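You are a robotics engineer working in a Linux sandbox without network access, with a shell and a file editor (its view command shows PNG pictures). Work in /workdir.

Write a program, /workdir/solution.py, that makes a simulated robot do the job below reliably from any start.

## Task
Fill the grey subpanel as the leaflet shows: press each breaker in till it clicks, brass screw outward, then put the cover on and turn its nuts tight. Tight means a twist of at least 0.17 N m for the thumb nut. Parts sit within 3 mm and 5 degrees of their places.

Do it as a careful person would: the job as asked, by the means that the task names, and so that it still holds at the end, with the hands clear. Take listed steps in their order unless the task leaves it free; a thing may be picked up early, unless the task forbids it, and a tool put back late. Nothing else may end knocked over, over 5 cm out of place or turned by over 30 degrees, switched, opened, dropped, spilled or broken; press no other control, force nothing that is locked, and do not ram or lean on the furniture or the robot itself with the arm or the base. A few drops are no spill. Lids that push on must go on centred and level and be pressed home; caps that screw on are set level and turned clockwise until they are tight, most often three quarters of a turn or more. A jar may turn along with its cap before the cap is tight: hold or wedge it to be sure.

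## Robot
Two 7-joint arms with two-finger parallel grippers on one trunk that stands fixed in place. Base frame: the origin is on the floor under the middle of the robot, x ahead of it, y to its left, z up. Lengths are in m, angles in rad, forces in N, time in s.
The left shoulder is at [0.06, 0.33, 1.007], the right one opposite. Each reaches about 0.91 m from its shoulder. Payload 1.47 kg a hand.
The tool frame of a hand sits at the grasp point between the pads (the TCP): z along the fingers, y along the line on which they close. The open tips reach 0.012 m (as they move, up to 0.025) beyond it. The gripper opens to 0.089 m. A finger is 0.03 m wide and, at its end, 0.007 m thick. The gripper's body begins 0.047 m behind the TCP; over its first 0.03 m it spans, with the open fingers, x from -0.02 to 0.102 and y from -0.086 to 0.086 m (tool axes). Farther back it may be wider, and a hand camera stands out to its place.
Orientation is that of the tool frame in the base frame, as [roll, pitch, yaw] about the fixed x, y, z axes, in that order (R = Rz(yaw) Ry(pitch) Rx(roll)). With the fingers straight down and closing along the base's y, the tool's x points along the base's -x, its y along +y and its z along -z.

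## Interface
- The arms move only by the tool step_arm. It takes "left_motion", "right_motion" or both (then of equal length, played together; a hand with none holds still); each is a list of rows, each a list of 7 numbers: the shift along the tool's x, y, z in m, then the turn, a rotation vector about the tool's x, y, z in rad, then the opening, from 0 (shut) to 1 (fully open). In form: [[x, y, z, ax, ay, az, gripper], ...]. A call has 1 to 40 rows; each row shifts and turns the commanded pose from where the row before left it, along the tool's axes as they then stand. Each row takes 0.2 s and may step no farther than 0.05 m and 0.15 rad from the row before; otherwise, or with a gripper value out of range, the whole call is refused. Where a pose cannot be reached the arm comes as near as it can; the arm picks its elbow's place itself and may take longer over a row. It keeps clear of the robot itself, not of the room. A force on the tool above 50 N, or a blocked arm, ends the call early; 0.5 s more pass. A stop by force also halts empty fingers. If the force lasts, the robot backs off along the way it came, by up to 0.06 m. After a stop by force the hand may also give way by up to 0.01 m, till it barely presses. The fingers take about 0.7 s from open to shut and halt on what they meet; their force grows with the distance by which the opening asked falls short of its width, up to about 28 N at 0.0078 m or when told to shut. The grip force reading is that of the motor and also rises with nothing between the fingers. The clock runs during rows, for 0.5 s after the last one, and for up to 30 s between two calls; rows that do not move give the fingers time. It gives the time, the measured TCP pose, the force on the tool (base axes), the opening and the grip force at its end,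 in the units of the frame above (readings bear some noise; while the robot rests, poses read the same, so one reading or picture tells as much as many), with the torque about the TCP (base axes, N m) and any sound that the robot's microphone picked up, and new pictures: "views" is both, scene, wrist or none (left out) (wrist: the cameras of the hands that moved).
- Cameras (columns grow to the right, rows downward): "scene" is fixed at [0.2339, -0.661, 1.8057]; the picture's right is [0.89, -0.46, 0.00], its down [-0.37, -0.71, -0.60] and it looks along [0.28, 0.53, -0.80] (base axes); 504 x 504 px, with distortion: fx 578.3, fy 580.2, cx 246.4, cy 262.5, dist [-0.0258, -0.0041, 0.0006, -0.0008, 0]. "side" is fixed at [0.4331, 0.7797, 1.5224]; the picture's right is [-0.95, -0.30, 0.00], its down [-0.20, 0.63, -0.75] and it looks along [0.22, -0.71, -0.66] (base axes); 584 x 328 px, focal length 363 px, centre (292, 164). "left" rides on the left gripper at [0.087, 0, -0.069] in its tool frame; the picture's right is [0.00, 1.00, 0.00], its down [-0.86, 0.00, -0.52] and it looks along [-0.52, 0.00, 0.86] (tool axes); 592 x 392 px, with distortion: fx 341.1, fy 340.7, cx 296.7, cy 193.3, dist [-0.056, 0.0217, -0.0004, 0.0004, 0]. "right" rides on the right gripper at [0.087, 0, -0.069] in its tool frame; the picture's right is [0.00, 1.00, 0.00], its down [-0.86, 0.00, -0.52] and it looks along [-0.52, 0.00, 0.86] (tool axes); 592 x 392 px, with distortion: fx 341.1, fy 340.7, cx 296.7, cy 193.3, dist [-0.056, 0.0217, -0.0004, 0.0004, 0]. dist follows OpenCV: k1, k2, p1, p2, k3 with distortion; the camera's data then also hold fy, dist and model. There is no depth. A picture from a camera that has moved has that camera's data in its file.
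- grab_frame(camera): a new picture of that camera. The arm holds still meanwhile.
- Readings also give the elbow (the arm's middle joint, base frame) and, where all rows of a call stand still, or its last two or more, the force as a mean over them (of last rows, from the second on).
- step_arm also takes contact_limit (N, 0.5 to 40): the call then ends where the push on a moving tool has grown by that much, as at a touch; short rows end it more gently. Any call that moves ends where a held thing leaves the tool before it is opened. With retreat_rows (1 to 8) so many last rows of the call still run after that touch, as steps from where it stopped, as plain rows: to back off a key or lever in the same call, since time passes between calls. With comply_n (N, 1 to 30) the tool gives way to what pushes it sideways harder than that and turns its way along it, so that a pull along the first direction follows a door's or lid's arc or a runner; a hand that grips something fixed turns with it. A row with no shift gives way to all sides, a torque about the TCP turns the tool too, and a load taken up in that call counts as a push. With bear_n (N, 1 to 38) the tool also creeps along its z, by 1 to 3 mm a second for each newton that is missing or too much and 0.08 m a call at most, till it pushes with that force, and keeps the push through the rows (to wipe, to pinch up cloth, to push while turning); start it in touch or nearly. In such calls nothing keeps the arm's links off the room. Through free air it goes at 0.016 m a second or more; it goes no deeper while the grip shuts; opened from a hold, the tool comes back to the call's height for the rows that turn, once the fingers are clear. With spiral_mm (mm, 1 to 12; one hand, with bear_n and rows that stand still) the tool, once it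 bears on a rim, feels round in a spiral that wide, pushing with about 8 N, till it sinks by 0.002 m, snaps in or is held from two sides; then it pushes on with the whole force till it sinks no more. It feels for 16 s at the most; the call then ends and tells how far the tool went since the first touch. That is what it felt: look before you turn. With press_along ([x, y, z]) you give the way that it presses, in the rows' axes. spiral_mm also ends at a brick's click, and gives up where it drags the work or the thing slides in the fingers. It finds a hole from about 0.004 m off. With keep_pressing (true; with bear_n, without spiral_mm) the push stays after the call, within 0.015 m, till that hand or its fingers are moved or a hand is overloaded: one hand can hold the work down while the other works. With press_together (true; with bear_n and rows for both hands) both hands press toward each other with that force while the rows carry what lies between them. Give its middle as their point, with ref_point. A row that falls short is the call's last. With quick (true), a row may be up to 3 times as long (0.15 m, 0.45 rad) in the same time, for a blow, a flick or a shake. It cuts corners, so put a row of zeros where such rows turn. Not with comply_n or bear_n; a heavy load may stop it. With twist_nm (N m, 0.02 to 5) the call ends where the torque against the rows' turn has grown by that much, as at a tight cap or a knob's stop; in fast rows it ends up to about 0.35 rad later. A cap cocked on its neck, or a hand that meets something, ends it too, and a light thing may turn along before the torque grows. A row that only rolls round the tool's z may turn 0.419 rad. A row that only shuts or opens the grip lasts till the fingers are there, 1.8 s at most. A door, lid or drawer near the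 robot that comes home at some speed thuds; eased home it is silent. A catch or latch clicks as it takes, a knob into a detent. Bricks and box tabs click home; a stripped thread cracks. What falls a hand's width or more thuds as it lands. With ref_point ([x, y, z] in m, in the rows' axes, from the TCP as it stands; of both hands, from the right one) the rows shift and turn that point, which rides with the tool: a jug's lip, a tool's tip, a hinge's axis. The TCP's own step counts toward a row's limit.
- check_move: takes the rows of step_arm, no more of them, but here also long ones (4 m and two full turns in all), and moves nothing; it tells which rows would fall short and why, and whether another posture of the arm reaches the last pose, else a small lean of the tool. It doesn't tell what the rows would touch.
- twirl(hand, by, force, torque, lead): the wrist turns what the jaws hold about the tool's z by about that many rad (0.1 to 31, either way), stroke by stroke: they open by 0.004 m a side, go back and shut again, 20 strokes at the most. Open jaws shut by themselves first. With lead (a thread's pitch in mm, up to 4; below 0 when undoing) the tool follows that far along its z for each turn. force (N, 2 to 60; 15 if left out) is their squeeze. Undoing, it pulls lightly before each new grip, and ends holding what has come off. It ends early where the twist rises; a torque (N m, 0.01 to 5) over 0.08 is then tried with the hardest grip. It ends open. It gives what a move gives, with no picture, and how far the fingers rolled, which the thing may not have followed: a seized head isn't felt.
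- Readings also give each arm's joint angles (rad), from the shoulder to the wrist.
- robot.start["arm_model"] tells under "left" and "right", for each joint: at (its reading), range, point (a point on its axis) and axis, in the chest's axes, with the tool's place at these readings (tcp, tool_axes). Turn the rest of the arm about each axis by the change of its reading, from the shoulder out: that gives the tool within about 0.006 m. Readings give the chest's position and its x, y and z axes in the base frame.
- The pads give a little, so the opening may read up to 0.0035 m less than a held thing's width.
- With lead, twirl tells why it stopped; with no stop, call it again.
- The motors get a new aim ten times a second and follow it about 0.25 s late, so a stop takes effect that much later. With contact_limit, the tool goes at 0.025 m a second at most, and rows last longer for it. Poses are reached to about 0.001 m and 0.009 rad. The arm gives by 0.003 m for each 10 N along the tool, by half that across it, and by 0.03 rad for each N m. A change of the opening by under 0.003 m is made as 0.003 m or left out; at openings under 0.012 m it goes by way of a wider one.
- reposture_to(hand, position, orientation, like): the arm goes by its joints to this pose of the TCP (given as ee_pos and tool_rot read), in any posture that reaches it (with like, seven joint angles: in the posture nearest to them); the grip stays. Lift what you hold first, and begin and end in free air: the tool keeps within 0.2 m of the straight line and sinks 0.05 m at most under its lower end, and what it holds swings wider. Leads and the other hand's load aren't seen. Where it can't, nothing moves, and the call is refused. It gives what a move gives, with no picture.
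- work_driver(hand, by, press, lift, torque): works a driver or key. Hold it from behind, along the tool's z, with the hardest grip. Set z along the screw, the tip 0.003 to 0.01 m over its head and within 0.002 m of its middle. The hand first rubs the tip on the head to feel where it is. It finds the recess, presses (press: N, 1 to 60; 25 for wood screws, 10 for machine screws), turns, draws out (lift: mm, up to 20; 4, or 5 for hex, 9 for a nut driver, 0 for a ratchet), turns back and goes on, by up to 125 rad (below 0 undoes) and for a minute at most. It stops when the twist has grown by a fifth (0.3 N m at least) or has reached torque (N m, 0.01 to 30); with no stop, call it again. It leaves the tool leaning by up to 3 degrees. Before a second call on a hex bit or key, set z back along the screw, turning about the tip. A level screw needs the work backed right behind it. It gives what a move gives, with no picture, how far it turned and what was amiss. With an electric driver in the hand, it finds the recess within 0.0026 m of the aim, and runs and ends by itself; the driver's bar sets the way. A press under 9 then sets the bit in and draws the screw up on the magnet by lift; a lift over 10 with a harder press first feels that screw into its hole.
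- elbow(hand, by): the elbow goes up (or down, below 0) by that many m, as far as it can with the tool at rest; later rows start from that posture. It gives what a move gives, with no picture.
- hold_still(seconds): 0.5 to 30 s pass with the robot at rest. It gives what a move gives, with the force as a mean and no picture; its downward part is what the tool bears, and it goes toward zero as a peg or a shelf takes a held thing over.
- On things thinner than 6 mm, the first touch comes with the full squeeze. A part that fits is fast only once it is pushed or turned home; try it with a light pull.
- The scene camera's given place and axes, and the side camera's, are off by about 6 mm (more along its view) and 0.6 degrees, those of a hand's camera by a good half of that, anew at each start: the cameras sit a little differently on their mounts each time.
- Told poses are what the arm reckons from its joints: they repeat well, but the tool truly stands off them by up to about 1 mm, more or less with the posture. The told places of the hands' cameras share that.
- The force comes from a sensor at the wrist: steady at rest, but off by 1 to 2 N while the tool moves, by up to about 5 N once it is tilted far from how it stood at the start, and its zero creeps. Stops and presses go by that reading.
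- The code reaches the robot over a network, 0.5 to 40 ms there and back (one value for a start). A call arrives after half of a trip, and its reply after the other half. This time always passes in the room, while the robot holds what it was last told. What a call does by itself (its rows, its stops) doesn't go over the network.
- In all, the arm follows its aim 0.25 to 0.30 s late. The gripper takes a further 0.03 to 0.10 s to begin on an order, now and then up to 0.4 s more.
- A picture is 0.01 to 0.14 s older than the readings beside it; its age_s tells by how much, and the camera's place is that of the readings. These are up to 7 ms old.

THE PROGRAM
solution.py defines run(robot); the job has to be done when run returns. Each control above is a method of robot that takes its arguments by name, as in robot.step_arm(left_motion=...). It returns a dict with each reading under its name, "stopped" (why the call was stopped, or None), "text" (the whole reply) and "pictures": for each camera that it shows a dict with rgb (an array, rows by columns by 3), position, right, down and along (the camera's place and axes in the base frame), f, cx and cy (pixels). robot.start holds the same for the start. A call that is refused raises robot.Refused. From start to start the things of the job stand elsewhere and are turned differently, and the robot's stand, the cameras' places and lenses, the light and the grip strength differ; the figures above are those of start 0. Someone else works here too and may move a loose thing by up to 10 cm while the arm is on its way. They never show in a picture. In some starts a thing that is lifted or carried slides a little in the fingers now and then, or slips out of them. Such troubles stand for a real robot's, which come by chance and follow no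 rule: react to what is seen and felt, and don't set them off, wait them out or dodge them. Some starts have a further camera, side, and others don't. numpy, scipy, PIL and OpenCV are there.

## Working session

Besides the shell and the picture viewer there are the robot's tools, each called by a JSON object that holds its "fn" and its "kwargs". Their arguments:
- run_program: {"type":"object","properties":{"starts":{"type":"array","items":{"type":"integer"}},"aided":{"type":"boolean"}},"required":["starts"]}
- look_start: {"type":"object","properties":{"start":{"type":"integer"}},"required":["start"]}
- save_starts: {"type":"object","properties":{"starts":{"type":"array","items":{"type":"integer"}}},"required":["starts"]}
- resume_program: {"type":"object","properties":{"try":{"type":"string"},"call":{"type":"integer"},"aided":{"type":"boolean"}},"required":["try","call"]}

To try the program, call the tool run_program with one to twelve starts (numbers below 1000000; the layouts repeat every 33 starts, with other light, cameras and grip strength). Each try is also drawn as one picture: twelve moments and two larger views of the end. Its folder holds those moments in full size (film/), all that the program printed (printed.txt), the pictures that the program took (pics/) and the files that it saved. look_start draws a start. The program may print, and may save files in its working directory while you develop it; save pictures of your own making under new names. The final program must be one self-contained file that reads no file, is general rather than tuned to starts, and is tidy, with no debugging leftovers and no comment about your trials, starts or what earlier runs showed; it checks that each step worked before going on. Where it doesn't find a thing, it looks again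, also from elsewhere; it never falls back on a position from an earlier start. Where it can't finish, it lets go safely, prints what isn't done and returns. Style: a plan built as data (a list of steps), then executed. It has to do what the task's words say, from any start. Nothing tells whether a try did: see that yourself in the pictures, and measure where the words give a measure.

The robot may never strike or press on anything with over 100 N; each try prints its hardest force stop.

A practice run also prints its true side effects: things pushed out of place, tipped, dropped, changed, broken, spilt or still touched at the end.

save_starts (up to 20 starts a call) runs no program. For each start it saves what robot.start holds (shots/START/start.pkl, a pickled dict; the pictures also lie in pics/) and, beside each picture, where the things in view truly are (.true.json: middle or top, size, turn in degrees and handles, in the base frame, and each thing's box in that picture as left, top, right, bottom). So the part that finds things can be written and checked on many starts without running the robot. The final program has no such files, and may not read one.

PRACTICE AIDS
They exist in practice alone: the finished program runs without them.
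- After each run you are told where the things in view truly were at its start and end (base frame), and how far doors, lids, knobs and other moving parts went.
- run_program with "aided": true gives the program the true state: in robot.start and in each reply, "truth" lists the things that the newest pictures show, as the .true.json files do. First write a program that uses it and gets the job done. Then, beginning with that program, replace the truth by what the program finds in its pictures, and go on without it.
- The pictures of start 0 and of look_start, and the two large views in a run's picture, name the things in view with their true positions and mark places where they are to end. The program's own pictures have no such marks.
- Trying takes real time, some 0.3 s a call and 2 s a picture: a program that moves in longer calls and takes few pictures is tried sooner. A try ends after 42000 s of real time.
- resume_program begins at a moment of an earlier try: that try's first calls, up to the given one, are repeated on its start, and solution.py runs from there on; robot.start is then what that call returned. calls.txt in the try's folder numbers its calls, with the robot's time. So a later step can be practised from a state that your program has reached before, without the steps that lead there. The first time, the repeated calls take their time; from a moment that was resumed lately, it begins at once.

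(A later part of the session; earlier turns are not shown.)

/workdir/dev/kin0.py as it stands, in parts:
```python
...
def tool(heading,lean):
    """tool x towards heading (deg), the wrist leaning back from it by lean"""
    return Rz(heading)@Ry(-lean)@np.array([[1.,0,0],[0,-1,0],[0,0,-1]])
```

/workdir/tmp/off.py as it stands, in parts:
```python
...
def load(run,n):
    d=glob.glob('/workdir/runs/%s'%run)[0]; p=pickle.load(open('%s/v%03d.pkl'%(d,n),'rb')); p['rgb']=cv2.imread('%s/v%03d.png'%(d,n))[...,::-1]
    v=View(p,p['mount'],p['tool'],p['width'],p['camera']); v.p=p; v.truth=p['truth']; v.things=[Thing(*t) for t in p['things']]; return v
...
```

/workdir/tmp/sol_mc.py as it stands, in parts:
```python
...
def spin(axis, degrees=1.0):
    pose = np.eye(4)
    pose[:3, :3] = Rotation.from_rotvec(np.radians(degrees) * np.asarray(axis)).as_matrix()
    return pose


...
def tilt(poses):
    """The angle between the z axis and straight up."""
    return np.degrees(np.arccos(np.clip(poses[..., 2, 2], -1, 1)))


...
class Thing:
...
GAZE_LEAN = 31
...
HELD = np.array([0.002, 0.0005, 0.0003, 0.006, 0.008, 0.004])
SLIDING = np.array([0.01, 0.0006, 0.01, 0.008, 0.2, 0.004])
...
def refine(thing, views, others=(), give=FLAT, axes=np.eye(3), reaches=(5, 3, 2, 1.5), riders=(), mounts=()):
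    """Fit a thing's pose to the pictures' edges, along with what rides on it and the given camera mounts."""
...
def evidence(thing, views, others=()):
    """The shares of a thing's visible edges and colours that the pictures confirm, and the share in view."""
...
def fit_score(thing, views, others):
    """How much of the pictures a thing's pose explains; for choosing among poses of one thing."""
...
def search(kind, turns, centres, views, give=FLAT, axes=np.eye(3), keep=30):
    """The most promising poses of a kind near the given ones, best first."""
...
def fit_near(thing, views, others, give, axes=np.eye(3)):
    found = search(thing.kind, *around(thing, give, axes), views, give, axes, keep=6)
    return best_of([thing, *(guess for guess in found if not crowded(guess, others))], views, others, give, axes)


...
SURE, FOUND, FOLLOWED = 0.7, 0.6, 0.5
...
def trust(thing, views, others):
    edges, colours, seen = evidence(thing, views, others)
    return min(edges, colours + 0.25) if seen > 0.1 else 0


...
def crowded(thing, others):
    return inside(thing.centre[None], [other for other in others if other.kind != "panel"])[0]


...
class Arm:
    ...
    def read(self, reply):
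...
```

```bash
cd /workdir && cat src/d_arm.py; cat dev/inject.py; cat dev/log.py; cat build.sh
```

```text
# ---------------------------------------------------------------- the arms

LIFT, HEADROOM = 0.03, 0.1   # above the bare bench, and over everything on it
EASY_POSTURE = np.array([19, -17, -29, 124, -9, 72, -5])


class Arm:
    """One arm. The robot takes only relative rows, so aim keeps track of where they have led."""

    def __init__(self, robot, name, scene):
        self.robot, self.name, self.scene = robot, name, scene
        self.side = 1 if name == "left" else -1
        self.shoulder = np.array([0.06, 0.33 * self.side, 1.007])
        self.park = leaning(0, 0)
        self.park[:3, 3] = 0.45, 0.42 * self.side, 1.02
        self.partner, self.parked = None, False
        self.mount, self.middle = np.eye(4), np.eye(4)
        self.load = self.hold = self.load_width = None
        self.read(robot.start)
        self.aim, self.opening = self.pose, self.width

    def read(self, reply):
        self.pose = shift(reply[self.name + "_ee_pos"])
        self.pose[:3, :3] = Rotation.from_euler("xyz", reply[self.name + "_tool_rot"]).as_matrix()
        self.pose = self.pose @ self.middle
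        self.force = np.array(reply[self.name + "_wrist_force"])
        self.moment = np.array(reply[self.name + "_moment"])
        self.width = reply[self.name + "_grip_width"]
        self.joints = np.degrees(reply[self.name + "_joint angles"])
        self.stopped = reply.get("stopped")
        if self.stopped:
            self.aim = self.pose
        self.scene.hear(str(reply.get("heard")), self.pose[:3, 3])
        if self.load:
            self.load.pose = self.pose @ inv(self.hold)
            gone = reply[self.name + "_grasp_force"] < 4 or "left the tool" in str(self.stopped)
            if self.load_width and (gone or abs(self.width - self.load_width) > 4 * MM):
                self.load_width = None
                raise Setback(f"the {self.load.kind} slipped from the fingers")

    def twist(self, point):
        """The torque against turning clockwise about the vertical through a point."""
        return (self.moment + np.cross(self.pose[:3, 3] - point, self.force))[2]

    def centre_on_pads(self, views):
        """From now on, reckon poses from the middle between the pads as the camera sees it."""
        trim = shift(0, np.median([off_centre(view) for view in views]), 0)
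        self.middle, self.pose, self.aim = self.middle @ trim, self.pose @ trim, self.aim @ trim

    def take(self, thing, hold):
        self.load, self.hold, self.load_width = thing, hold, self.width
        thing.held = True

    def release(self):
        thing, self.load = self.load, None
        thing.held = False
        return thing

    # Reach

    def slack(self, poses):
        """How much farther the arm could stretch at these tool poses."""
        along = poses[..., :3, 2]
        wrist = poses[..., :3, 3] - 0.247 * along - self.shoulder
        return 0.649 - np.hypot((wrist * along).sum(-1), norm(np.cross(wrist, along), axis=-1) - 0.076)

    def winding(self, poses, near=0):
        """The bearing of the wrist from the shoulder, and the tool's turn about the vertical beyond it."""
        wrist = poses[..., :3, 3] - 0.247 * poses[..., :3, 2] - self.shoulder
        bearing = np.degrees(np.arctan2(wrist[..., 1], wrist[..., 0]))
        turn = np.degrees(np.arctan2(poses[..., 1, 0] + poses[..., 0, 1], poses[..., 0, 0] - poses[..., 1, 1]))
        return bearing, near + (turn - bearing - near + 180) % 360 - 180

    def strain(self, poses):
        """How awkward these tool poses are for the arm; endless where it cannot come to them from above."""
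        slack = np.minimum(self.slack(poses), self.slack(up(poses, 0.08)) + 0.004)
        winding, lean = np.abs(self.winding(poses)[1]), 180 - tilt(poses)
        poor_view = ((poses[..., 2, 0] - 0.4) / 0.3) ** 2
        across = ((0.02 - self.side * (poses[..., 1, 3] - 0.247 * poses[..., 1, 2])).clip(0) / 0.08) ** 2
        cost = ((0.035 - slack).clip(0) / 0.02) ** 3 + (lean / 46) ** 6 + (winding / 150) ** 4 + poor_view + across
        return np.where((slack > 0.004) & (slack < 0.36) & (winding < 160) & (lean < 58), cost, np.inf)

    def within_reach(self, pose, margin):
        outward = (pose[:3, 3] - 0.247 * pose[:3, 2] - self.shoulder) * [1, 1, 0]
        return shift(min(0, self.slack(pose) - margin) * outward / norm(outward)) @ pose

    def aloft(self, pose):
        """The pose, raised if need be until the hand and its load pass over everything on the bench."""
        points = list(hand_points(round(self.width / MM)))
        if self.load:
            points.append(place(inv(self.hold), self.load.shape.corners))
        return up(pose, max(0, self.scene.level + HEADROOM - place(pose, np.vstack(points))[:, 2].min()))

    def path(self, start, goal, step, turn):
        """Poses from start to goal that turn the way the wrist allows and keep an upright load upright."""
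        wound = abs(self.winding(start)[1]) > 162
        sweep = sum(self.winding(goal)) - sum(self.winding(start, self.joints[6] * self.side * wound))
        rest = np.degrees(offset(start, spin(Z, -sweep) @ goal)[3:])
        way = goal[:3, 3] - start[:3, 3]
        count = int(max(1, np.ceil(norm(way) / step), np.ceil((abs(sweep) + norm(rest)) / turn)))
        for part in np.arange(1, count) / count:
            pose = spin(Z, part * sweep) @ spin(rest, part) @ start
            pose[:3, 3] = start[:3, 3] + part * way
            yield self.within_reach(pose, min(0.01, self.slack(start), self.slack(goal)))
        yield goal

    def route(self, start, goal, step=0.03, turn=7.5):
        """Poses that lead straight up from start, and over everything to a pose above the goal."""
        first, last = self.aloft(start), self.aloft(goal)
        return [*self.line(start, first, step), *map(self.aloft, self.path(first, last, step, turn))]

    @staticmethod
    def line(start, goal, step, turn=4):
        way = offset(start, goal)
        count = int(np.ceil(max(norm(way[:3]) / step, np.degrees(norm(way[3:])) / turn) - 1e-6))
        return [nudge(start, way * (k + 1) / count, start[:3, 3]) for k in range(count)]

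    def rows(self, poses):
        told = [pose @ inv(self.middle) for pose in (self.aim, *poses)]
        steps = [offset(np.eye(4), inv(a) @ b) for a, b in itertools.pairwise(told)]
        return [[*map(float, step), float(min(1, self.opening / FULLY_OPEN))] for step in steps]

    def can_follow(self, poses):
        """Whether the robot itself finds that the arm can pass through these poses."""
        some = poses[::-int(np.ceil(len(poses) / 40))][::-1]
        try:
            reply = self.robot.check_move(**{self.name + "_motion": self.rows(some)})
        except self.robot.Refused:
            return False
        return not reply.get(self.name + " hand would fall short")

    def can_visit(self, *goals):
        """Whether the arm can come down on these poses in turn."""
        self.get_ready()
        poses = [self.aim]
        for goal in goals:
            poses += [*self.route(poses[-1], goal, step=0.2, turn=30), goal]
        return self.can_follow(poses[1:])

    # Motion

    def step(self, poses, **options):
        try:
            reply = self.robot.step_arm(**{self.name + "_motion": self.rows(poses)}, **options)
        except self.robot.Refused as refusal:
            raise Setback(f"the {self.name} arm refused to move: {refusal}") from None
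        self.aim = poses[-1]
        self.read(reply)
        return reply

    def follow(self, poses, still=0, **options):
        """Play one row for each pose. Gives the reason if the robot stopped early."""
        poses = [*poses, *[[self.aim, *poses][-1]] * still]
        self.stopped, self.parked = None, False
        while poses and not self.stopped:
            self.step(poses[:40], **options)
            poses = poses[40:]
        return self.stopped

    def move(self, goal, step=0.02, **options):
        return self.follow(self.line(self.aim, goal, step), **options)

    def touch(self, goal, limit, step=0.005):
        """Go toward the goal until the push on the tool has grown by limit. Tells whether it has."""
        return bool(self.move(goal, step, contact_limit=limit))

    def grip(self, opening):
        self.opening = opening
        self.follow([], still=1)

    def clasp(self):
        """Shut on a thing, then ease off to just under its width: fingers that snap shut fling what slips."""
        self.grip(0)
        if self.width > 0.015:
            self.grip(self.width - 2 * MM)

    def settle(self, goal, within, points=np.zeros((1, 3))):
        """Trim the arm's landing error until these points of the tool are at the goal, unless something resists."""
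        rest = self.force
        for attempt in range(7):
            if norm((place(goal, points) - place(self.pose, points)) * [1, 1, 0.3], axis=1).max() < within:
                break
            self.aim = before = nudge(goal, -offset(self.pose, goal) * (0.55 if attempt else 0.9), goal[:3, 3])
            if self.move(goal, step=0.01):
                return
            if norm(self.force - rest) > 4:
                self.move(before, step=0.01)
                break
        self.aim = goal

    def rise(self):
        self.move(self.aloft(self.aim))

    def fly(self, goal):
        if self.follow(self.route(self.aim, goal), still=1):
            raise Setback(f"the {self.name} arm was stopped: {self.stopped}")
        return close(self.pose, self.aim, 0.008, 4)

    def travel(self, goal, opening=None, exactly=True):
        """Go through free air to the goal, or to the lowest safe height above it."""
        self.get_ready()
        if opening is not None and opening != self.opening:
            self.rise()
            self.opening = opening
        if self.fly(goal):
            return
        goal, self.aim = self.aim, self.pose
        if exactly and not (self.reposture(up(goal, 0.06)) and self.fly(goal)):
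            self.aim = self.pose
            raise Setback(f"the {self.name} arm fell short")

    def reposture(self, goal):
        """Go by the joints to a pose, in an easy posture. Tells whether the arm got there."""
        turn = Rotation.from_matrix(goal[:3, :3]).as_euler("xyz").tolist()
        like = np.r_[EASY_POSTURE[:6], self.winding(goal)[1] * self.side]
        try:
            self.read(self.robot.reposture_to(hand=self.name, position=goal[:3, 3].tolist(), orientation=turn,
                                              like=np.radians(like).tolist()))
        except self.robot.Refused:
            return False
        self.aim = self.pose
        return close(self.pose, goal, 0.02, 6)

    def wound_up(self):
        return (np.abs(self.joints - EASY_POSTURE)[[0, 2, 4, 5]] > (100, 70, 120, 100)).any()

    def stand_by(self):
        """Wait out of the other arm's way, and unwind there if need be."""
        if not self.parked:
            wound_up, arrived = self.wound_up(), self.fly(self.park)
            self.aim = self.aim if arrived else self.pose
            if not self.load and (wound_up or not arrived):
                self.reposture(self.park)
        self.parked = True

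    def get_ready(self):
        self.partner.stand_by()
        if self.wound_up() and not self.load:
            self.stand_by()

    # Sight

    def look(self):
        """Stand still for a row, so that the picture and the readings belong together."""
        picture = self.step([self.aim], views="wrist")["pictures"][self.name]
        return View(picture, self.mount, self.pose, self.width, self.name)

    def look_at(self, point, turn, lean, distance):
        """Look at a point, from a heading that is counted outward from the line from the shoulder."""
        bearing = np.degrees(np.arctan2(*(point - self.shoulder)[1::-1]))
        pose = leaning(bearing + turn * self.side, lean)
        pose = shift(point - place(pose, CAMERA + distance * GAZE)) @ pose
        self.travel(self.within_reach(pose, 0.02), FULLY_OPEN, exactly=False)
        return self.look()


def leaning(turn, lean):
    """The tool pointing down, its camera side toward the heading turn and the wrist leaning back from that."""
    return spin(Z, turn) @ spin(Y, -lean) @ DOWN


def pinch(point, turn, lean, width):
    """The tool pose that has the low corner of the pads at a point."""
    pose = leaning(turn, lean)
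    return shift(np.array(point) - place(pose, [-PAD_HALF, 0, tip(width)])) @ pose


# ======== development only: let go of loads on purpose, to exercise the recoveries
INJ = dict(rng=None, done=Counter())
WANT = dict(cover=2, nut=1)
@wrap(Arm, 'fly')
def _(old, a, goal):
    if INJ['rng'] is None: INJ['rng'] = np.random.default_rng(int(a.robot.start['left_ee_pos'][0] * 1e5 + abs(a.robot.start['right_ee_pos'][1]) * 1e4))
    step = D['step']
    if a.load and a.load_width and a.load.kind == step.kind and INJ['done'][step] < WANT.get(step.kind, 0) and a.scene.over_panel(place(goal @ inv(a.hold), a.load.shape.centre)):
        INJ['done'][step] += 1
        route = a.route(a.aim, goal); k = int(INJ['rng'].integers(min(len(route) - 1, 3), len(route)))
        poses = (route + [route[-1]] * 2)[:k + 2]
        rows = a.rows(poses)
        for r in rows[k:]: r[6] = min(1, (a.width + 0.012) / FULLY_OPEN)
        L(' INJECT', a.load.kind, 'row %d of %d' % (k, len(route)), place(route[k] @ inv(a.hold), a.load.shape.centre) * 1000)
        reply = a.robot.step_arm(**{a.name + '_motion': rows[:40]}); a.aim = poses[:40][-1]; a.parked = False
        a.read(reply)
    return old(a, goal)


# ======== development logging (not part of the program)
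import pickle, sys, os, time, traceback
np.set_printoptions(precision=1, suppress=True, linewidth=200)
U = np.array([1000, 1000, 1000, 57.3, 57.3, 57.3])
D = dict(clock=0, n=0, truth=None, t0=time.time(), calls=0, job=None)
def L(*a): print('%5.0f c%d' % (D['clock'], D['calls']), *a)
def wrap(cls, name):
    def deco(f):
        old = getattr(cls, name); setattr(cls, name, lambda self, *a, **k: f(old, self, *a, **k))
    return deco
class Spy:
    def __init__(s, r): s.r = r; s.start = r.start; s.Refused = r.Refused
    def __getattr__(s, n):
        def call(**k):
            D['calls'] += 1; prev = D.get('prev', s.start)
            try: o = getattr(s.r, n)(**k)
            except s.r.Refused as e: L('   REFUSED', n, str(e)[:200]); raise
            D['clock'] = o.get('clock', D['clock']); D['truth'] = o.get('truth', D['truth']); D['last'] = o
            if n == 'check_move' and 'short' in o['text'] and any('short' in q for q in o): L('   check', o['text'][:170])
            if n == 'reposture_to': L('   REPOSTURE', o.get('stopped'), k['hand'], np.degrees(prev[k['hand'] + '_joint angles']).round(), '>', np.degrees(o[k['hand'] + '_joint angles']).round())
            if 'clock' in o and n != 'check_move': D['prev'] = o
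            if o.get('heard') or (o.get('stopped') and not k.get('contact_limit') and not k.get('twist_nm')) or 'left the' in str(o.get('stopped')): L('   !', o.get('heard') or '', str(o.get('stopped') or '')[:110])
            return o
        return call
def vs_truth(t):
    c = [u for u in D['truth'] or [] if t.kind in u['name']]
    if not c: return ''
    u = min(c, key=lambda u: norm(u['centre'] - t.centre)); return 'truth%s tilt %s' % ((u['centre'] - t.centre) * 1000, u['tilt'])
@wrap(Arm, 'look')
def _(old, a):
    before = a.pose; v = old(a); D['n'] += 1; D.setdefault('drift', []).append(norm((a.pose - before)[:3, 3]) * 1000); p = dict(D['last']['pictures'][a.name]); cv2.imwrite('v%03d.png' % D['n'], np.asarray(p.pop('rgb'))[..., ::-1])
    p.update(tool=a.pose, width=a.width, truth=D['last'].get('truth'), mount=a.mount.copy(), camera=a.name, datums=a.scene.datums, level=a.scene.level, hold=a.hold, calls=D['calls'], things=[(t.kind, t.pose, t.fitted, t.held) for t in a.scene.things])
    pickle.dump(p, open('v%03d.pkl' % D['n'], 'wb')); return v
@wrap(Job, 'carry_out')
def _(old, j, step):
    L('STEP', step.words, 'real %.0f' % (time.time() - D['t0'])); D['step'] = step
    pickle.dump(dict(index=PLAN.index(step), things=[(t.kind, t.pose, t.fitted) for t in j.scene.things], datums=j.scene.datums, level=j.scene.level, mounts=[a.mount for a in j.arms], worktop=j.planner.worktop, middles=[a.middle for a in j.arms]), open('state%d.pkl' % D['calls'], 'wb'))
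    return old(j, step)
@wrap(Job, 'recover')
def _(old, j):
    L(' RECOVER', j.attempt, 'v%d' % D['n']); old(j); L(' recovered; missing', dict(j.scene.missing()))
@wrap(Scene, 'calibrate')
def _(old, s, views):
    try: old(s, views)
    finally: L(' calib', offset(np.eye(4), s.panel.pose) * U, offset(np.eye(4), views[0].mount) * U, '%.2f' % evidence(s.panel, views)[0])
@wrap(Scene, 'credible')
def _(old, s, t, views, least):
    r = old(s, t, views, least)
    if r and D['step'].kind: L('  v%d found' % D['n'], t.kind, t.centre * 1000, 'tilt %.0f trust %.2f/%.1f' % (tilt(t.pose), trust(t, views, s.things), least), vs_truth(t), 'real %.0f' % (time.time() - D['t0']))
    return r
@wrap(Arm, 'centre_on_pads')
def _(old, a, v): old(a, v); L(' middle %.2f' % (a.middle[1, 3] * 1000))
@wrap(Scene, 'sight_cover')
def _(old, s, v):
    old(s, v); c = [t for t in s.things if t.kind == 'cover'][0]; L('  cover at', offset(np.eye(4), inv(s.panel.pose) @ c.pose) * U, 'e%.2f' % evidence(c, [v], s.others(c))[0])
@wrap(Scene, 'follow_held')
def _(old, s, t, v):
    p = t.pose; old(s, t, v); d = offset(p, t.pose, t.shape.centre) * U
    L('  v%d' % D['n'], 'SLID' if norm(d) > 2.5 else 'held', t.kind, d, 'e%.2f c%.2f s%.2f' % evidence(t, [v], s.others(t)), 'tilt %.1f' % tilt(t.pose), vs_truth(t))
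@wrap(Job, 'caught')
def _(old, j, a):
    D['F'] = []; r = old(j, a); L('  caught', r, D.pop('F')); return r
@wrap(Job, 'feel_for')
def _(old, j, *a): r = old(j, *a); L('  felt', r[0].name, '%.1f' % (r[1] * 1000)); return r
@wrap(Arm, 'twist')
def _(old, a, p): r = old(a, p); L('   twist %.3f' % r, 'F', a.force, 'g', D['last'][a.name + '_grasp_force'], 'turn %.0f' % a.winding(a.pose)[1]); return r
_w = Job.wrench
def _ww(*a): r = _w(*a); L('  wrench %.2f' % r); return r
Job.wrench = staticmethod(_ww)
@wrap(Scene, 'forget')
def _(old, s, t): L('  forget', t.kind, t.centre * 1000, vs_truth(t)); old(s, t)
@wrap(Scene, 'follow')
def _(old, s, t, views, give=FLAT):
    p = t.pose; r = old(s, t, views, give); name = {id(FLAT): 'flat', id(FREE): 'free', id(LEVEL): 'level'}.get(id(give), 'other')
    x = ''
    if D['step'].kind and norm(t.pose[:3, 3] - (s.panel.pose @ D['step'].seat)[:3, 3]) < .015: x = 'seat%s' % (offset(np.eye(4), inv(s.panel.pose @ D['step'].seat) @ t.pose) * U)
    L('  v%d follow' % D['n'], name, t.kind, 'ok' if r else 'FAILED', offset(p, t.pose, t.shape.centre) * U, 'e%.2f c%.2f s%.2f' % evidence(t, views, s.others(t)), x, vs_truth(t)); return r
@wrap(Scene, 'sight_panel')
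def _(old, s, v):
    old(s, v); L('  v%d panel' % D['n'], offset(s.datums[v.camera], s.panel.pose) * U, 'e%.2f' % evidence(s.panel, [v], s.things)[0])
@wrap(Job, 'pick')
def _(old, j, h):
    T = h.thing.pose @ h.grasp['hold']; G = h.goal @ h.grasp['hold']
    L(' HOP', h.thing.kind, h.thing.centre * 1000, 'tilt %.0f' % tilt(h.thing.pose), h.arm.name, 'final' if h.final else 'stage %s tilt %.0f' % (h.goal[:2, 3] * 1000, tilt(h.goal)), 'c%.1f w%.0f/%.0f lean %.0f>%.0f wind %.0f>%.0f slack %.0f>%.0f' % (h.cost, h.grasp['width'] * 1e3, h.grasp['opening'] * 1e3, 180 - tilt(T), 180 - tilt(G), h.arm.winding(T)[1], h.arm.winding(G)[1], h.arm.slack(T) * 1e3, h.arm.slack(G) * 1e3))
    old(j, h)
@wrap(Arm, 'touch')
def _(old, a, goal, *k):
    r = old(a, goal, *k); x = ''
    if a.load and D['step'].kind: x = 'seat%s' % (offset(np.eye(4), inv(a.scene.panel.pose @ D['step'].seat) @ a.load.pose) * U)
    L('  touch', 'HIT' if r else 'free', (a.pose - goal)[:3, 3] * 1000, 'F', a.force, x, 'q', a.joints.round().astype(int)); return r
@wrap(Job, 'let_go')
def _(old, j, a):
    L('  let go seat', offset(np.eye(4), inv(a.scene.panel.pose @ D['step'].seat) @ a.load.pose) * U, 'F', a.force); return old(j, a)
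@wrap(Arm, 'read')
def _(old, a, o):
    if 'snap' in str(o.get('heard')): L('  snap after F', a.force, 'now', np.array(o[a.name + '_wrist_force']))
    if 'torque grew' in str(o.get('stopped')): L('   twist stop', o['stopped'][:20])
    old(a, o)
    if 'F' in D: D['F'].append(round(float(a.force @ a.pose[:3, 1]), 1))
def run(robot):
    sys.stdout = open('log.txt', 'w', buffering=1)
    try:
        job = Job(Spy(robot)); D['job'] = job; plan = globals().get('prepare', lambda j: PLAN)(job)
        undone = list(itertools.dropwhile(job.carry_out, plan)); job.finish()
        L('END', [s.words for s in undone][:1], len(undone), 'drift', np.percentile(D['drift'], [50, 90, 100]), 'real %.0f' % (time.time() - D['t0']), 'cpu %.0f' % time.process_time(), 'rss', __import__('resource').getrusage(0).ru_maxrss // 1024)
    except Exception:
        traceback.print_exc(file=sys.stdout); undone = ['crash']
    sys.stdout = sys.__stdout__; print('undone', len(undone))
@wrap(Planner, 'drag')
def _(old, p, t):
    a, tool, way = old(p, t); L(' DRAG', t.kind, t.centre * 1000, 'tilt %.0f' % tilt(t.pose), a.name, 'by', way * 1000, 'lean %.0f wind %.0f slack %.0f' % (180 - tilt(tool), a.winding(tool)[1], a.slack(tool) * 1e3), vs_truth(t)); return a, tool, way
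@wrap(Job, 'find_parts')
def _(old, j, step):
    try: old(j, step)
    finally: L(' parts', dict(j.scene.missing()), [(t.kind, vs_truth(t)) for t in j.scene.loose()][:0], 'level %.1f' % (j.scene.level * 1000))
@wrap(Arm, 'clasp')
def _(old, a):
    old(a); L('  touch clasp w %.1f open %.1f g %.1f' % (a.width * 1e3, a.opening * 1e3, D['last'][a.name + '_grasp_force']))
@wrap(Planner, 'road')
def _(old, p, a, goal):
    r = old(p, a, goal); hi = [place(q @ inv(a.hold), a.load.shape.corners)[:, 2].min() > p.scene.level + 0.05 for q in r]
    L('  touch road', sum(hi), len(r), 'rise at', place(r[hi.index(True)] @ inv(a.hold), a.load.shape.centre) * 1000 if any(hi) else None); return r
@wrap(Job, 'carry')
def _(old, j, a, goal):
    old(j, a, goal); m = offset(a.load.pose, goal, a.load.shape.centre) * U
    if norm(m[:2]) > 12 or norm(m[3:]) > 4: L('  ROAD SHORT', m, a.joints.round())
@wrap(Arm, 'read')
def _(old, a, o):
    w = a.load and a.load_width
    try: old(a, o)
    except Setback:
        L('  LOST', a.load.kind, 'at', a.load.centre * 1000, 'w %.1f>%.1f g %.1f' % (w * 1e3, a.width * 1e3, o[a.name + '_grasp_force']), str(o.get('stopped'))[:60]); raise
    if w: D['gmin'] = min(D.get('gmin', 99), o[a.name + '_grasp_force'])
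@wrap(Job, 'finish')
def _(old, j): old(j); L('least grip force while holding', D.get('gmin'))
#!/bin/bash
# usage: build.sh [dev files...]
cd /workdir; cat src/[a-z]_*.py "$@" > solution.py; python -m py_compile solution.py
```

```bash
cd /workdir && cat tmp/off.py && ls runs | tail -20 && grep -h "SLID" runs/03[5-7]*/log.txt | cut -c1-170 | head -50; ls runs/037_start311 | head -5
```

```text
import sys,pickle,glob,time
exec(open('/workdir/src/a_geometry.py').read()+open('/workdir/src/b_vision.py').read()+open('/workdir/src/c_scene.py').read())
np.set_printoptions(precision=2,suppress=True,linewidth=170)
def mk(f,mount,w=FULLY_OPEN):
    p=pickle.load(open(f,'rb')); v=View(p,mount,p['tool'],p.get('width',w),f.split('/')[-1][0]); v.truth=p.get('truth'); return v
def draw(v,things,s=2,others=()):
    im=cv2.resize(v.rgb.astype(np.uint8),None,fx=s,fy=s,interpolation=cv2.INTER_CUBIC)
    for t in things:
        m=v.match(t,[o for o in others if o is not t],2.5)
        if not len(m[0]): continue
        P,miss,_=v.misfit(t.pose,m)
        for u,ok in zip(v.project(P),(m[3]>0)&(abs(miss)<1.2)): cv2.circle(im,tuple(((u+.5)*s-.5).round().astype(int)),1+(s>2),(255,0,255) if ok else (0,255,255),-1)
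    return im
def sheet(ims,cols,name='a.png'):
    ims=list(ims)
    while len(ims)%cols: ims.append(ims[0]*0)
    cv2.imwrite('/workdir/tmp/'+name,np.vstack([np.hstack(ims[r:r+cols]) for r in range(0,len(ims),cols)])[...,::-1])
def load(run,n):
    d=glob.glob('/workdir/runs/%s'%run)[0]; p=pickle.load(open('%s/v%03d.pkl'%(d,n),'rb')); p['rgb']=cv2.imread('%s/v%03d.png'%(d,n))[...,::-1]
    v=View(p,p['mount'],p['tool'],p['width'],p['camera']); v.p=p; v.truth=p['truth']; v.things=[Thing(*t) for t in p['things']]; return v
def crop(v,im,point,half,s):
    u=((v.project(np.array(point))+.5)*s).astype(int); h=half*s; im=np.pad(im,((h,h),(h,h),(0,0))); u=u.clip(0,v.size*s); return im[u[1]:u[1]+2*h,u[0]:u[0]+2*h]
028_start305
029_start301
030_start301
031_start301
032_start301
033_start301
034_start301
035_start301
036_start200
036_start301
036_start306
036_start307
036_start308
036_start309
037_start307
037_start308
037_start310
037_start311
037_start312
037_start313
  867 c402   v94 SLID red [ 0.2 -1.4  0.7 -2.8 -0.5  0.8] e0.82 c0.88 s0.27 tilt 2.7 truth[ 0.6 -0.4 -0.6] tilt 3
 1359 c662   v137 SLID blue [-0.7 -0.7 -2.9 -1.7  0.2  0.1] e0.97 c0.94 s0.23 tilt 1.7 truth[ 0.4  0.6 -1.1] tilt 2
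  275 c123   v35 SLID double [ -2.1  -0.  -19.7   0.2   3.4   0.2] e0.80 c0.86 s0.40 tilt 3.6 truth[1.  1.1 0. ] tilt 3
  726 c339   v80 SLID red [ 0.   0.7 -4.2  0.8  0.1 -0.1] e0.90 c0.93 s0.27 tilt 0.7 truth[ 0.2 -0.7 -0.7] tilt 0
  811 c397   v89 SLID red [-0.1  0.4 -4.2 -0.1  0.7  0.1] e0.92 c0.95 s0.28 tilt 0.6 truth[ 0.1 -0.6 -0.2] tilt 1
  912 c462   v98 SLID red [-3.2  2.5  0.7 -2.8 -3.6  0.4] e0.79 c0.86 s0.24 tilt 4.5 truth[ 3.9 -2.6 -1.3] tilt 0
  392 c178   v45 SLID double [ 2.5  0.3 -0.4  0.1 -0.1 -0. ] e0.90 c0.80 s0.29 tilt 0.2 truth[0.2 0.2 0.5] tilt 0
  816 c417   v82 SLID red [ 0.3 -0.3 -4.  -0.2  1.5  0.2] e0.91 c0.96 s0.28 tilt 1.3 truth[-0.5 -1.1 -1.1] tilt 1
 1114 c575   v110 SLID blue [ 0.3  0.  -2.2  0.   2.1  0. ] e0.92 c0.91 s0.22 tilt 2.3 truth[-1.  -0.9 -1. ] tilt 2
 1420 c765   v141 SLID white [-0.4  1.6 -4.3  1.9  0.2  0.1] e0.89 c0.99 s0.28 tilt 1.7 truth[-1.  -0.5 -1.7] tilt 1
  294 c145   v35 SLID double [ 0.3  0.  -3.7  0.2  1.2  0.1] e0.90 c0.79 s0.34 tilt 1.5 truth[0.5 0.2 0. ] tilt 1
  309 c159   v37 SLID double [-0.1  0.  -2.2 -0.   2.  -0.1] e0.89 c0.86 s0.35 tilt 2.3 truth[0.3 0.5 0.1] tilt 2
  827 c470   v84 SLID blue [ 0.6 -0.3 -1.8 -1.6  0.2  0.1] e0.94 c0.95 s0.23 tilt 1.9 truth[-0.1  0.2 -0.8] tilt 2
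 1023 c557   v100 SLID blue [-0.6  0.1 -5.9 -0.   2.6 -0.1] e0.90 c0.96 s0.23 tilt 2.7 truth[ 0.  -0.3 -0.3] tilt 3
  940 c516   v96 SLID blue [-0.3  0.3 -6.7 -0.   2.  -0. ] e0.92 c0.89 s0.29 tilt 1.7 truth[-0.6 -1.4 -0.5] tilt 2
  522 c214   v52 SLID double [ 0.7 -0.2 -3.6 -0.1  2.9 -0.2] e0.97 c0.91 s0.25 tilt 2.8 truth[-1.  -0.2 -0.5] tilt 3
 1239 c709   v127 SLID cover [ 0.5  7.9 -5.3 -0.4  0.2 -0.1] e0.72 c0.92 s0.25 tilt 0.4 truth[-0.9 -6.9  0.6] tilt 0
calls.txt
film
film.png
log.txt
pics
```

```bash
cd /workdir && cat > tmp/u9.py <<'E'
exec(open('/workdir/tmp/off.py').read())
import re
SINK=np.array([0.002,0.0006,0.01,0.008,0.2,0.004])
def new(t,v,others,first):
    prior=t.pose
    axes=(v.tool@spin(Y,-GAZE_LEAN))[:3,:3]
    a=refine(Thing(t.kind,prior),[v],others,HELD,axes)
    y=v.tool[:3,1]; ax=np.c_[np.cross(y,Z),y,Z]
    if first=='old': b=fit_near(a,[v],others,SLIDING,axes)
    elif first=='a': b=fit_near(a,[v],others,SINK,ax)
    else: b=fit_near(Thing(t.kind,prior),[v],others,SINK,ax)
    gain=fit_score(b,[v],others)-fit_score(a,[v],others); sh=evidence(b,[v],others)[0]>evidence(a,[v],others)[0]+0.1
    return (b,'S') if gain>8 and sh and trust(b,[v],others)>FOLLOWED and not crowded(b,others) else (a,'h')
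for f in sorted(glob.glob('/workdir/runs/03[67]*/log.txt')):
    run=f.split('/')[-2]
    for l in open(f):
        m=re.search(r' v(\d+) (SLID|held) (\w+)',l)
        if not m or m[3]=='nut': continue
        if m[2]!='SLID' and m[3]!='cover': continue
        v=load(run,int(m[1])); t=[x for x in v.things if x.held][0]; others=[x for x in v.things if x is not t]
        c=[u for u in v.truth or [] if t.kind in u['name']]
        if not c: continue
        tr=min(c,key=lambda u:norm(u['centre']-t.centre))
        s=''
        for k in ('old','a','prior'):
            x,w=new(t,v,others,k); s+=' | %s %s t%.1f'%(w,((tr['centre']-x.centre)*1000).round(1),tilt(x.pose))
        print(run[4:],m[1],t.kind,'T',tr['tilt'],s)
E
python tmp/u9.py
```

```text
start200 129 cover T 0  | h [1.  0.1 0.2] t0.5 | h [1.  0.1 0.2] t0.5 | h [1.  0.1 0.2] t0.5
start200 130 cover T 0  | h [ 1.1 -0.6  0.4] t0.2 | h [ 1.1 -0.6  0.4] t0.2 | h [ 1.1 -0.6  0.4] t0.2
start301 94 red T 3  | S [ 0.6 -0.4 -0.6] t2.7 | S [ 0.6 -0.3 -0.6] t2.7 | S [ 0.7 -0.4 -0.6] t2.7
start301 137 blue T 2  | S [ 0.4  0.6 -1.1] t1.7 | S [ 0.4  0.6 -1.1] t1.7 | S [ 0.4  0.6 -1.1] t1.7
start301 186 cover T 0  | h [ 1.2  0.1 -0.1] t0.2 | h [ 1.2  0.1 -0.1] t0.2 | h [ 1.2  0.1 -0.1] t0.2
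start301 187 cover T 0  | h [ 1.2  0.8 -0.3] t0.2 | h [ 1.2  0.8 -0.3] t0.2 | h [ 1.2  0.8 -0.3] t0.2
start306 122 cover T 0  | h [-0.3 -0.8  1.2] t0.2 | h [-0.3 -0.8  1.2] t0.2 | h [-0.3 -0.8  1.2] t0.2
start306 123 cover T 0  | h [ 0.2 -0.3  1.4] t0.2 | h [ 0.2 -0.3  1.4] t0.2 | h [ 0.2 -0.3  1.4] t0.2
start307 35 double T 3  | S [1.  1.1 0. ] t3.6 | S [ 1.   1.1 -0. ] t3.6 | S [ 1.   1.1 -0. ] t3.6
start307 80 red T 0  | S [ 0.2 -0.7 -0.7] t0.7 | S [ 0.2 -0.7 -0.7] t0.7 | S [ 0.2 -0.7 -0.7] t0.7
start307 89 red T 1  | S [ 0.1 -0.6 -0.2] t0.6 | S [ 0.1 -0.6 -0.2] t0.6 | S [ 0.1 -0.6 -0.2] t0.6
start307 98 red T 0  | S [ 3.9 -2.6 -1.3] t4.5 | S [ 3.6 -3.5 -1.4] t5.2 | S [ 3.7 -2.6 -1.2] t4.3
start308 45 double T 0  | S [0.2 0.2 0.5] t0.2 | S [0.2 0.2 0.5] t0.2 | S [0.2 0.2 0.5] t0.1
start308 82 red T 1  | S [-0.5 -1.1 -1.1] t1.3 | S [-0.5 -1.1 -1.1] t1.3 | S [-0.5 -1.1 -1.1] t1.3
start308 110 blue T 2  | S [-1.  -0.9 -1. ] t2.3 | S [-1.  -0.9 -1. ] t2.3 | S [-1.  -0.9 -1. ] t2.3
start308 141 white T 1  | S [-1.  -0.5 -1.7] t1.7 | S [-1.  -0.5 -1.7] t1.7 | S [-1.  -0.5 -1.6] t1.7
start308 156 cover T 0  | h [-0.2  0.1  0.1] t0.6 | h [-0.2  0.1  0.1] t0.6 | h [-0.2  0.1  0.1] t0.6
start308 157 cover T 0  | h [0.  0.2 0.3] t0.0 | h [0.  0.2 0.3] t0.0 | h [0.  0.2 0.3] t0.0
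start309 119 cover T 0  | h [-0.1 -0.3  0.2] t0.3 | h [-0.1 -0.3  0.2] t0.3 | h [-0.1 -0.3  0.2] t0.3
start309 120 cover T 0  | h [ 0.4 -0.3  0.6] t0.3 | h [ 0.4 -0.3  0.6] t0.3 | h [ 0.4 -0.3  0.6] t0.3
start307 35 double T 1  | S [0.5 0.2 0. ] t1.5 | S [0.5 0.2 0. ] t1.5 | S [0.5 0.3 0. ] t1.5
start307 37 double T 2  | S [0.3 0.5 0.1] t2.3 | S [0.3 0.5 0.1] t2.3 | S [0.3 0.5 0.1] t2.3
start307 84 blue T 2  | S [-0.1  0.2 -0.8] t1.9 | S [-0.1  0.2 -0.8] t1.9 | S [-0.1  0.2 -0.8] t1.9
start307 100 blue T 3  | S [ 0.  -0.3 -0.3] t2.7 | S [ 0.  -0.3 -0.3] t2.7 | S [ 0.  -0.3 -0.3] t2.7
start307 155 cover T 0  | h [0.5 0.3 0.4] t0.4 | h [0.5 0.3 0.4] t0.4 | h [0.5 0.3 0.4] t0.4
start307 156 cover T 0  | h [0.1 0.1 0.1] t0.3 | h [0.1 0.1 0.1] t0.3 | h [0.1 0.1 0.1] t0.3
start308 96 blue T 2  | S [-0.6 -1.4 -0.5] t1.7 | S [-0.6 -1.4 -0.5] t1.7 | S [-0.6 -1.4 -0.5] t1.7
start308 129 cover T 0  | h [0.  0.2 0.5] t0.4 | h [0.  0.2 0.5] t0.4 | h [0.  0.2 0.5] t0.4
start308 130 cover T 0  | h [-0.4  0.4  0.7] t0.1 | h [-0.4  0.4  0.7] t0.1 | h [-0.4  0.4  0.7] t0.1
start310 128 cover T 0  | h [ 0.8 -0.5  0.9] t0.3 | h [ 0.8 -0.5  0.9] t0.3 | h [ 0.8 -0.5  0.9] t0.3
start310 129 cover T 0  | h [ 0.7 -1.3  0.9] t0.2 | h [ 0.7 -1.3  0.9] t0.2 | h [ 0.7 -1.3  0.9] t0.2
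start311 52 double T 3  | S [-1.  -0.2 -0.5] t2.8 | S [-1.  -0.2 -0.5] t2.8 | S [-1.  -0.2 -0.5] t2.8
start311 127 cover T 0  | S [-0.9 -6.9  0.6] t0.4 | S [-0.9  0.6  0.5] t0.4 | S [-0.9 -3.1  0.6] t0.4
start311 128 cover T 0  | h [-1.1 -6.2  0.3] t0.4 | h [-1.1 -6.2  0.3] t0.4 | h [-1.1 -6.2  0.3] t0.4
start311 129 cover T 0  | h [-0.9 -4.6 -0.1] t0.3 | h [-0.9 -4.6 -0.1] t0.3 | h [-0.9 -4.6 -0.1] t0.3
start311 130 cover T 0  | h [-1.3 -4.3  0.4] t0.1 | h [-1.3 -4.3  0.4] t0.1 | h [-1.3 -4.3  0.4] t0.1
start311 131 cover T 0  | h [-0.7 -4.6 -0. ] t0.1 | h [-0.7 -4.6 -0. ] t0.1 | h [-0.7 -4.6 -0. ] t0.1
start311 132 cover T 0  | h [-1.2 -3.9  0.2] t0.2 | h [-1.2 -3.9  0.2] t0.2 | h [-1.2 -3.9  0.2] t0.2
start311 133 cover T 0  | h [-0.5 -2.   0.3] t0.2 | h [-0.5 -2.   0.3] t0.2 | h [-0.5 -2.   0.3] t0.2
start311 134 cover T 0  | h [-1.2 -1.6  0.3] t0.2 | h [-1.2 -1.6  0.3] t0.2 | h [-1.2 -1.6  0.3] t0.2
start312 127 cover T 0  | h [ 1.5 -0.6  1.3] t0.0 | h [ 1.5 -0.6  1.3] t0.0 | h [ 1.5 -0.6  1.3] t0.0
start312 128 cover T 0  | h [ 1.1 -0.5  2. ] t0.0 | h [ 1.1 -0.5  2. ] t0.0 | h [ 1.1 -0.5  2. ] t0.0
start313 124 cover T 0  | h [-0.2 -0.1  0.9] t0.2 | h [-0.2 -0.1  0.9] t0.2 | h [-0.2 -0.1  0.9] t0.2
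start313 125 cover T 1  | h [ 0.2 -0.2  0.8] t0.3 | h [ 0.2 -0.2  0.8] t0.3 | h [ 0.2 -0.2  0.8] t0.3
```

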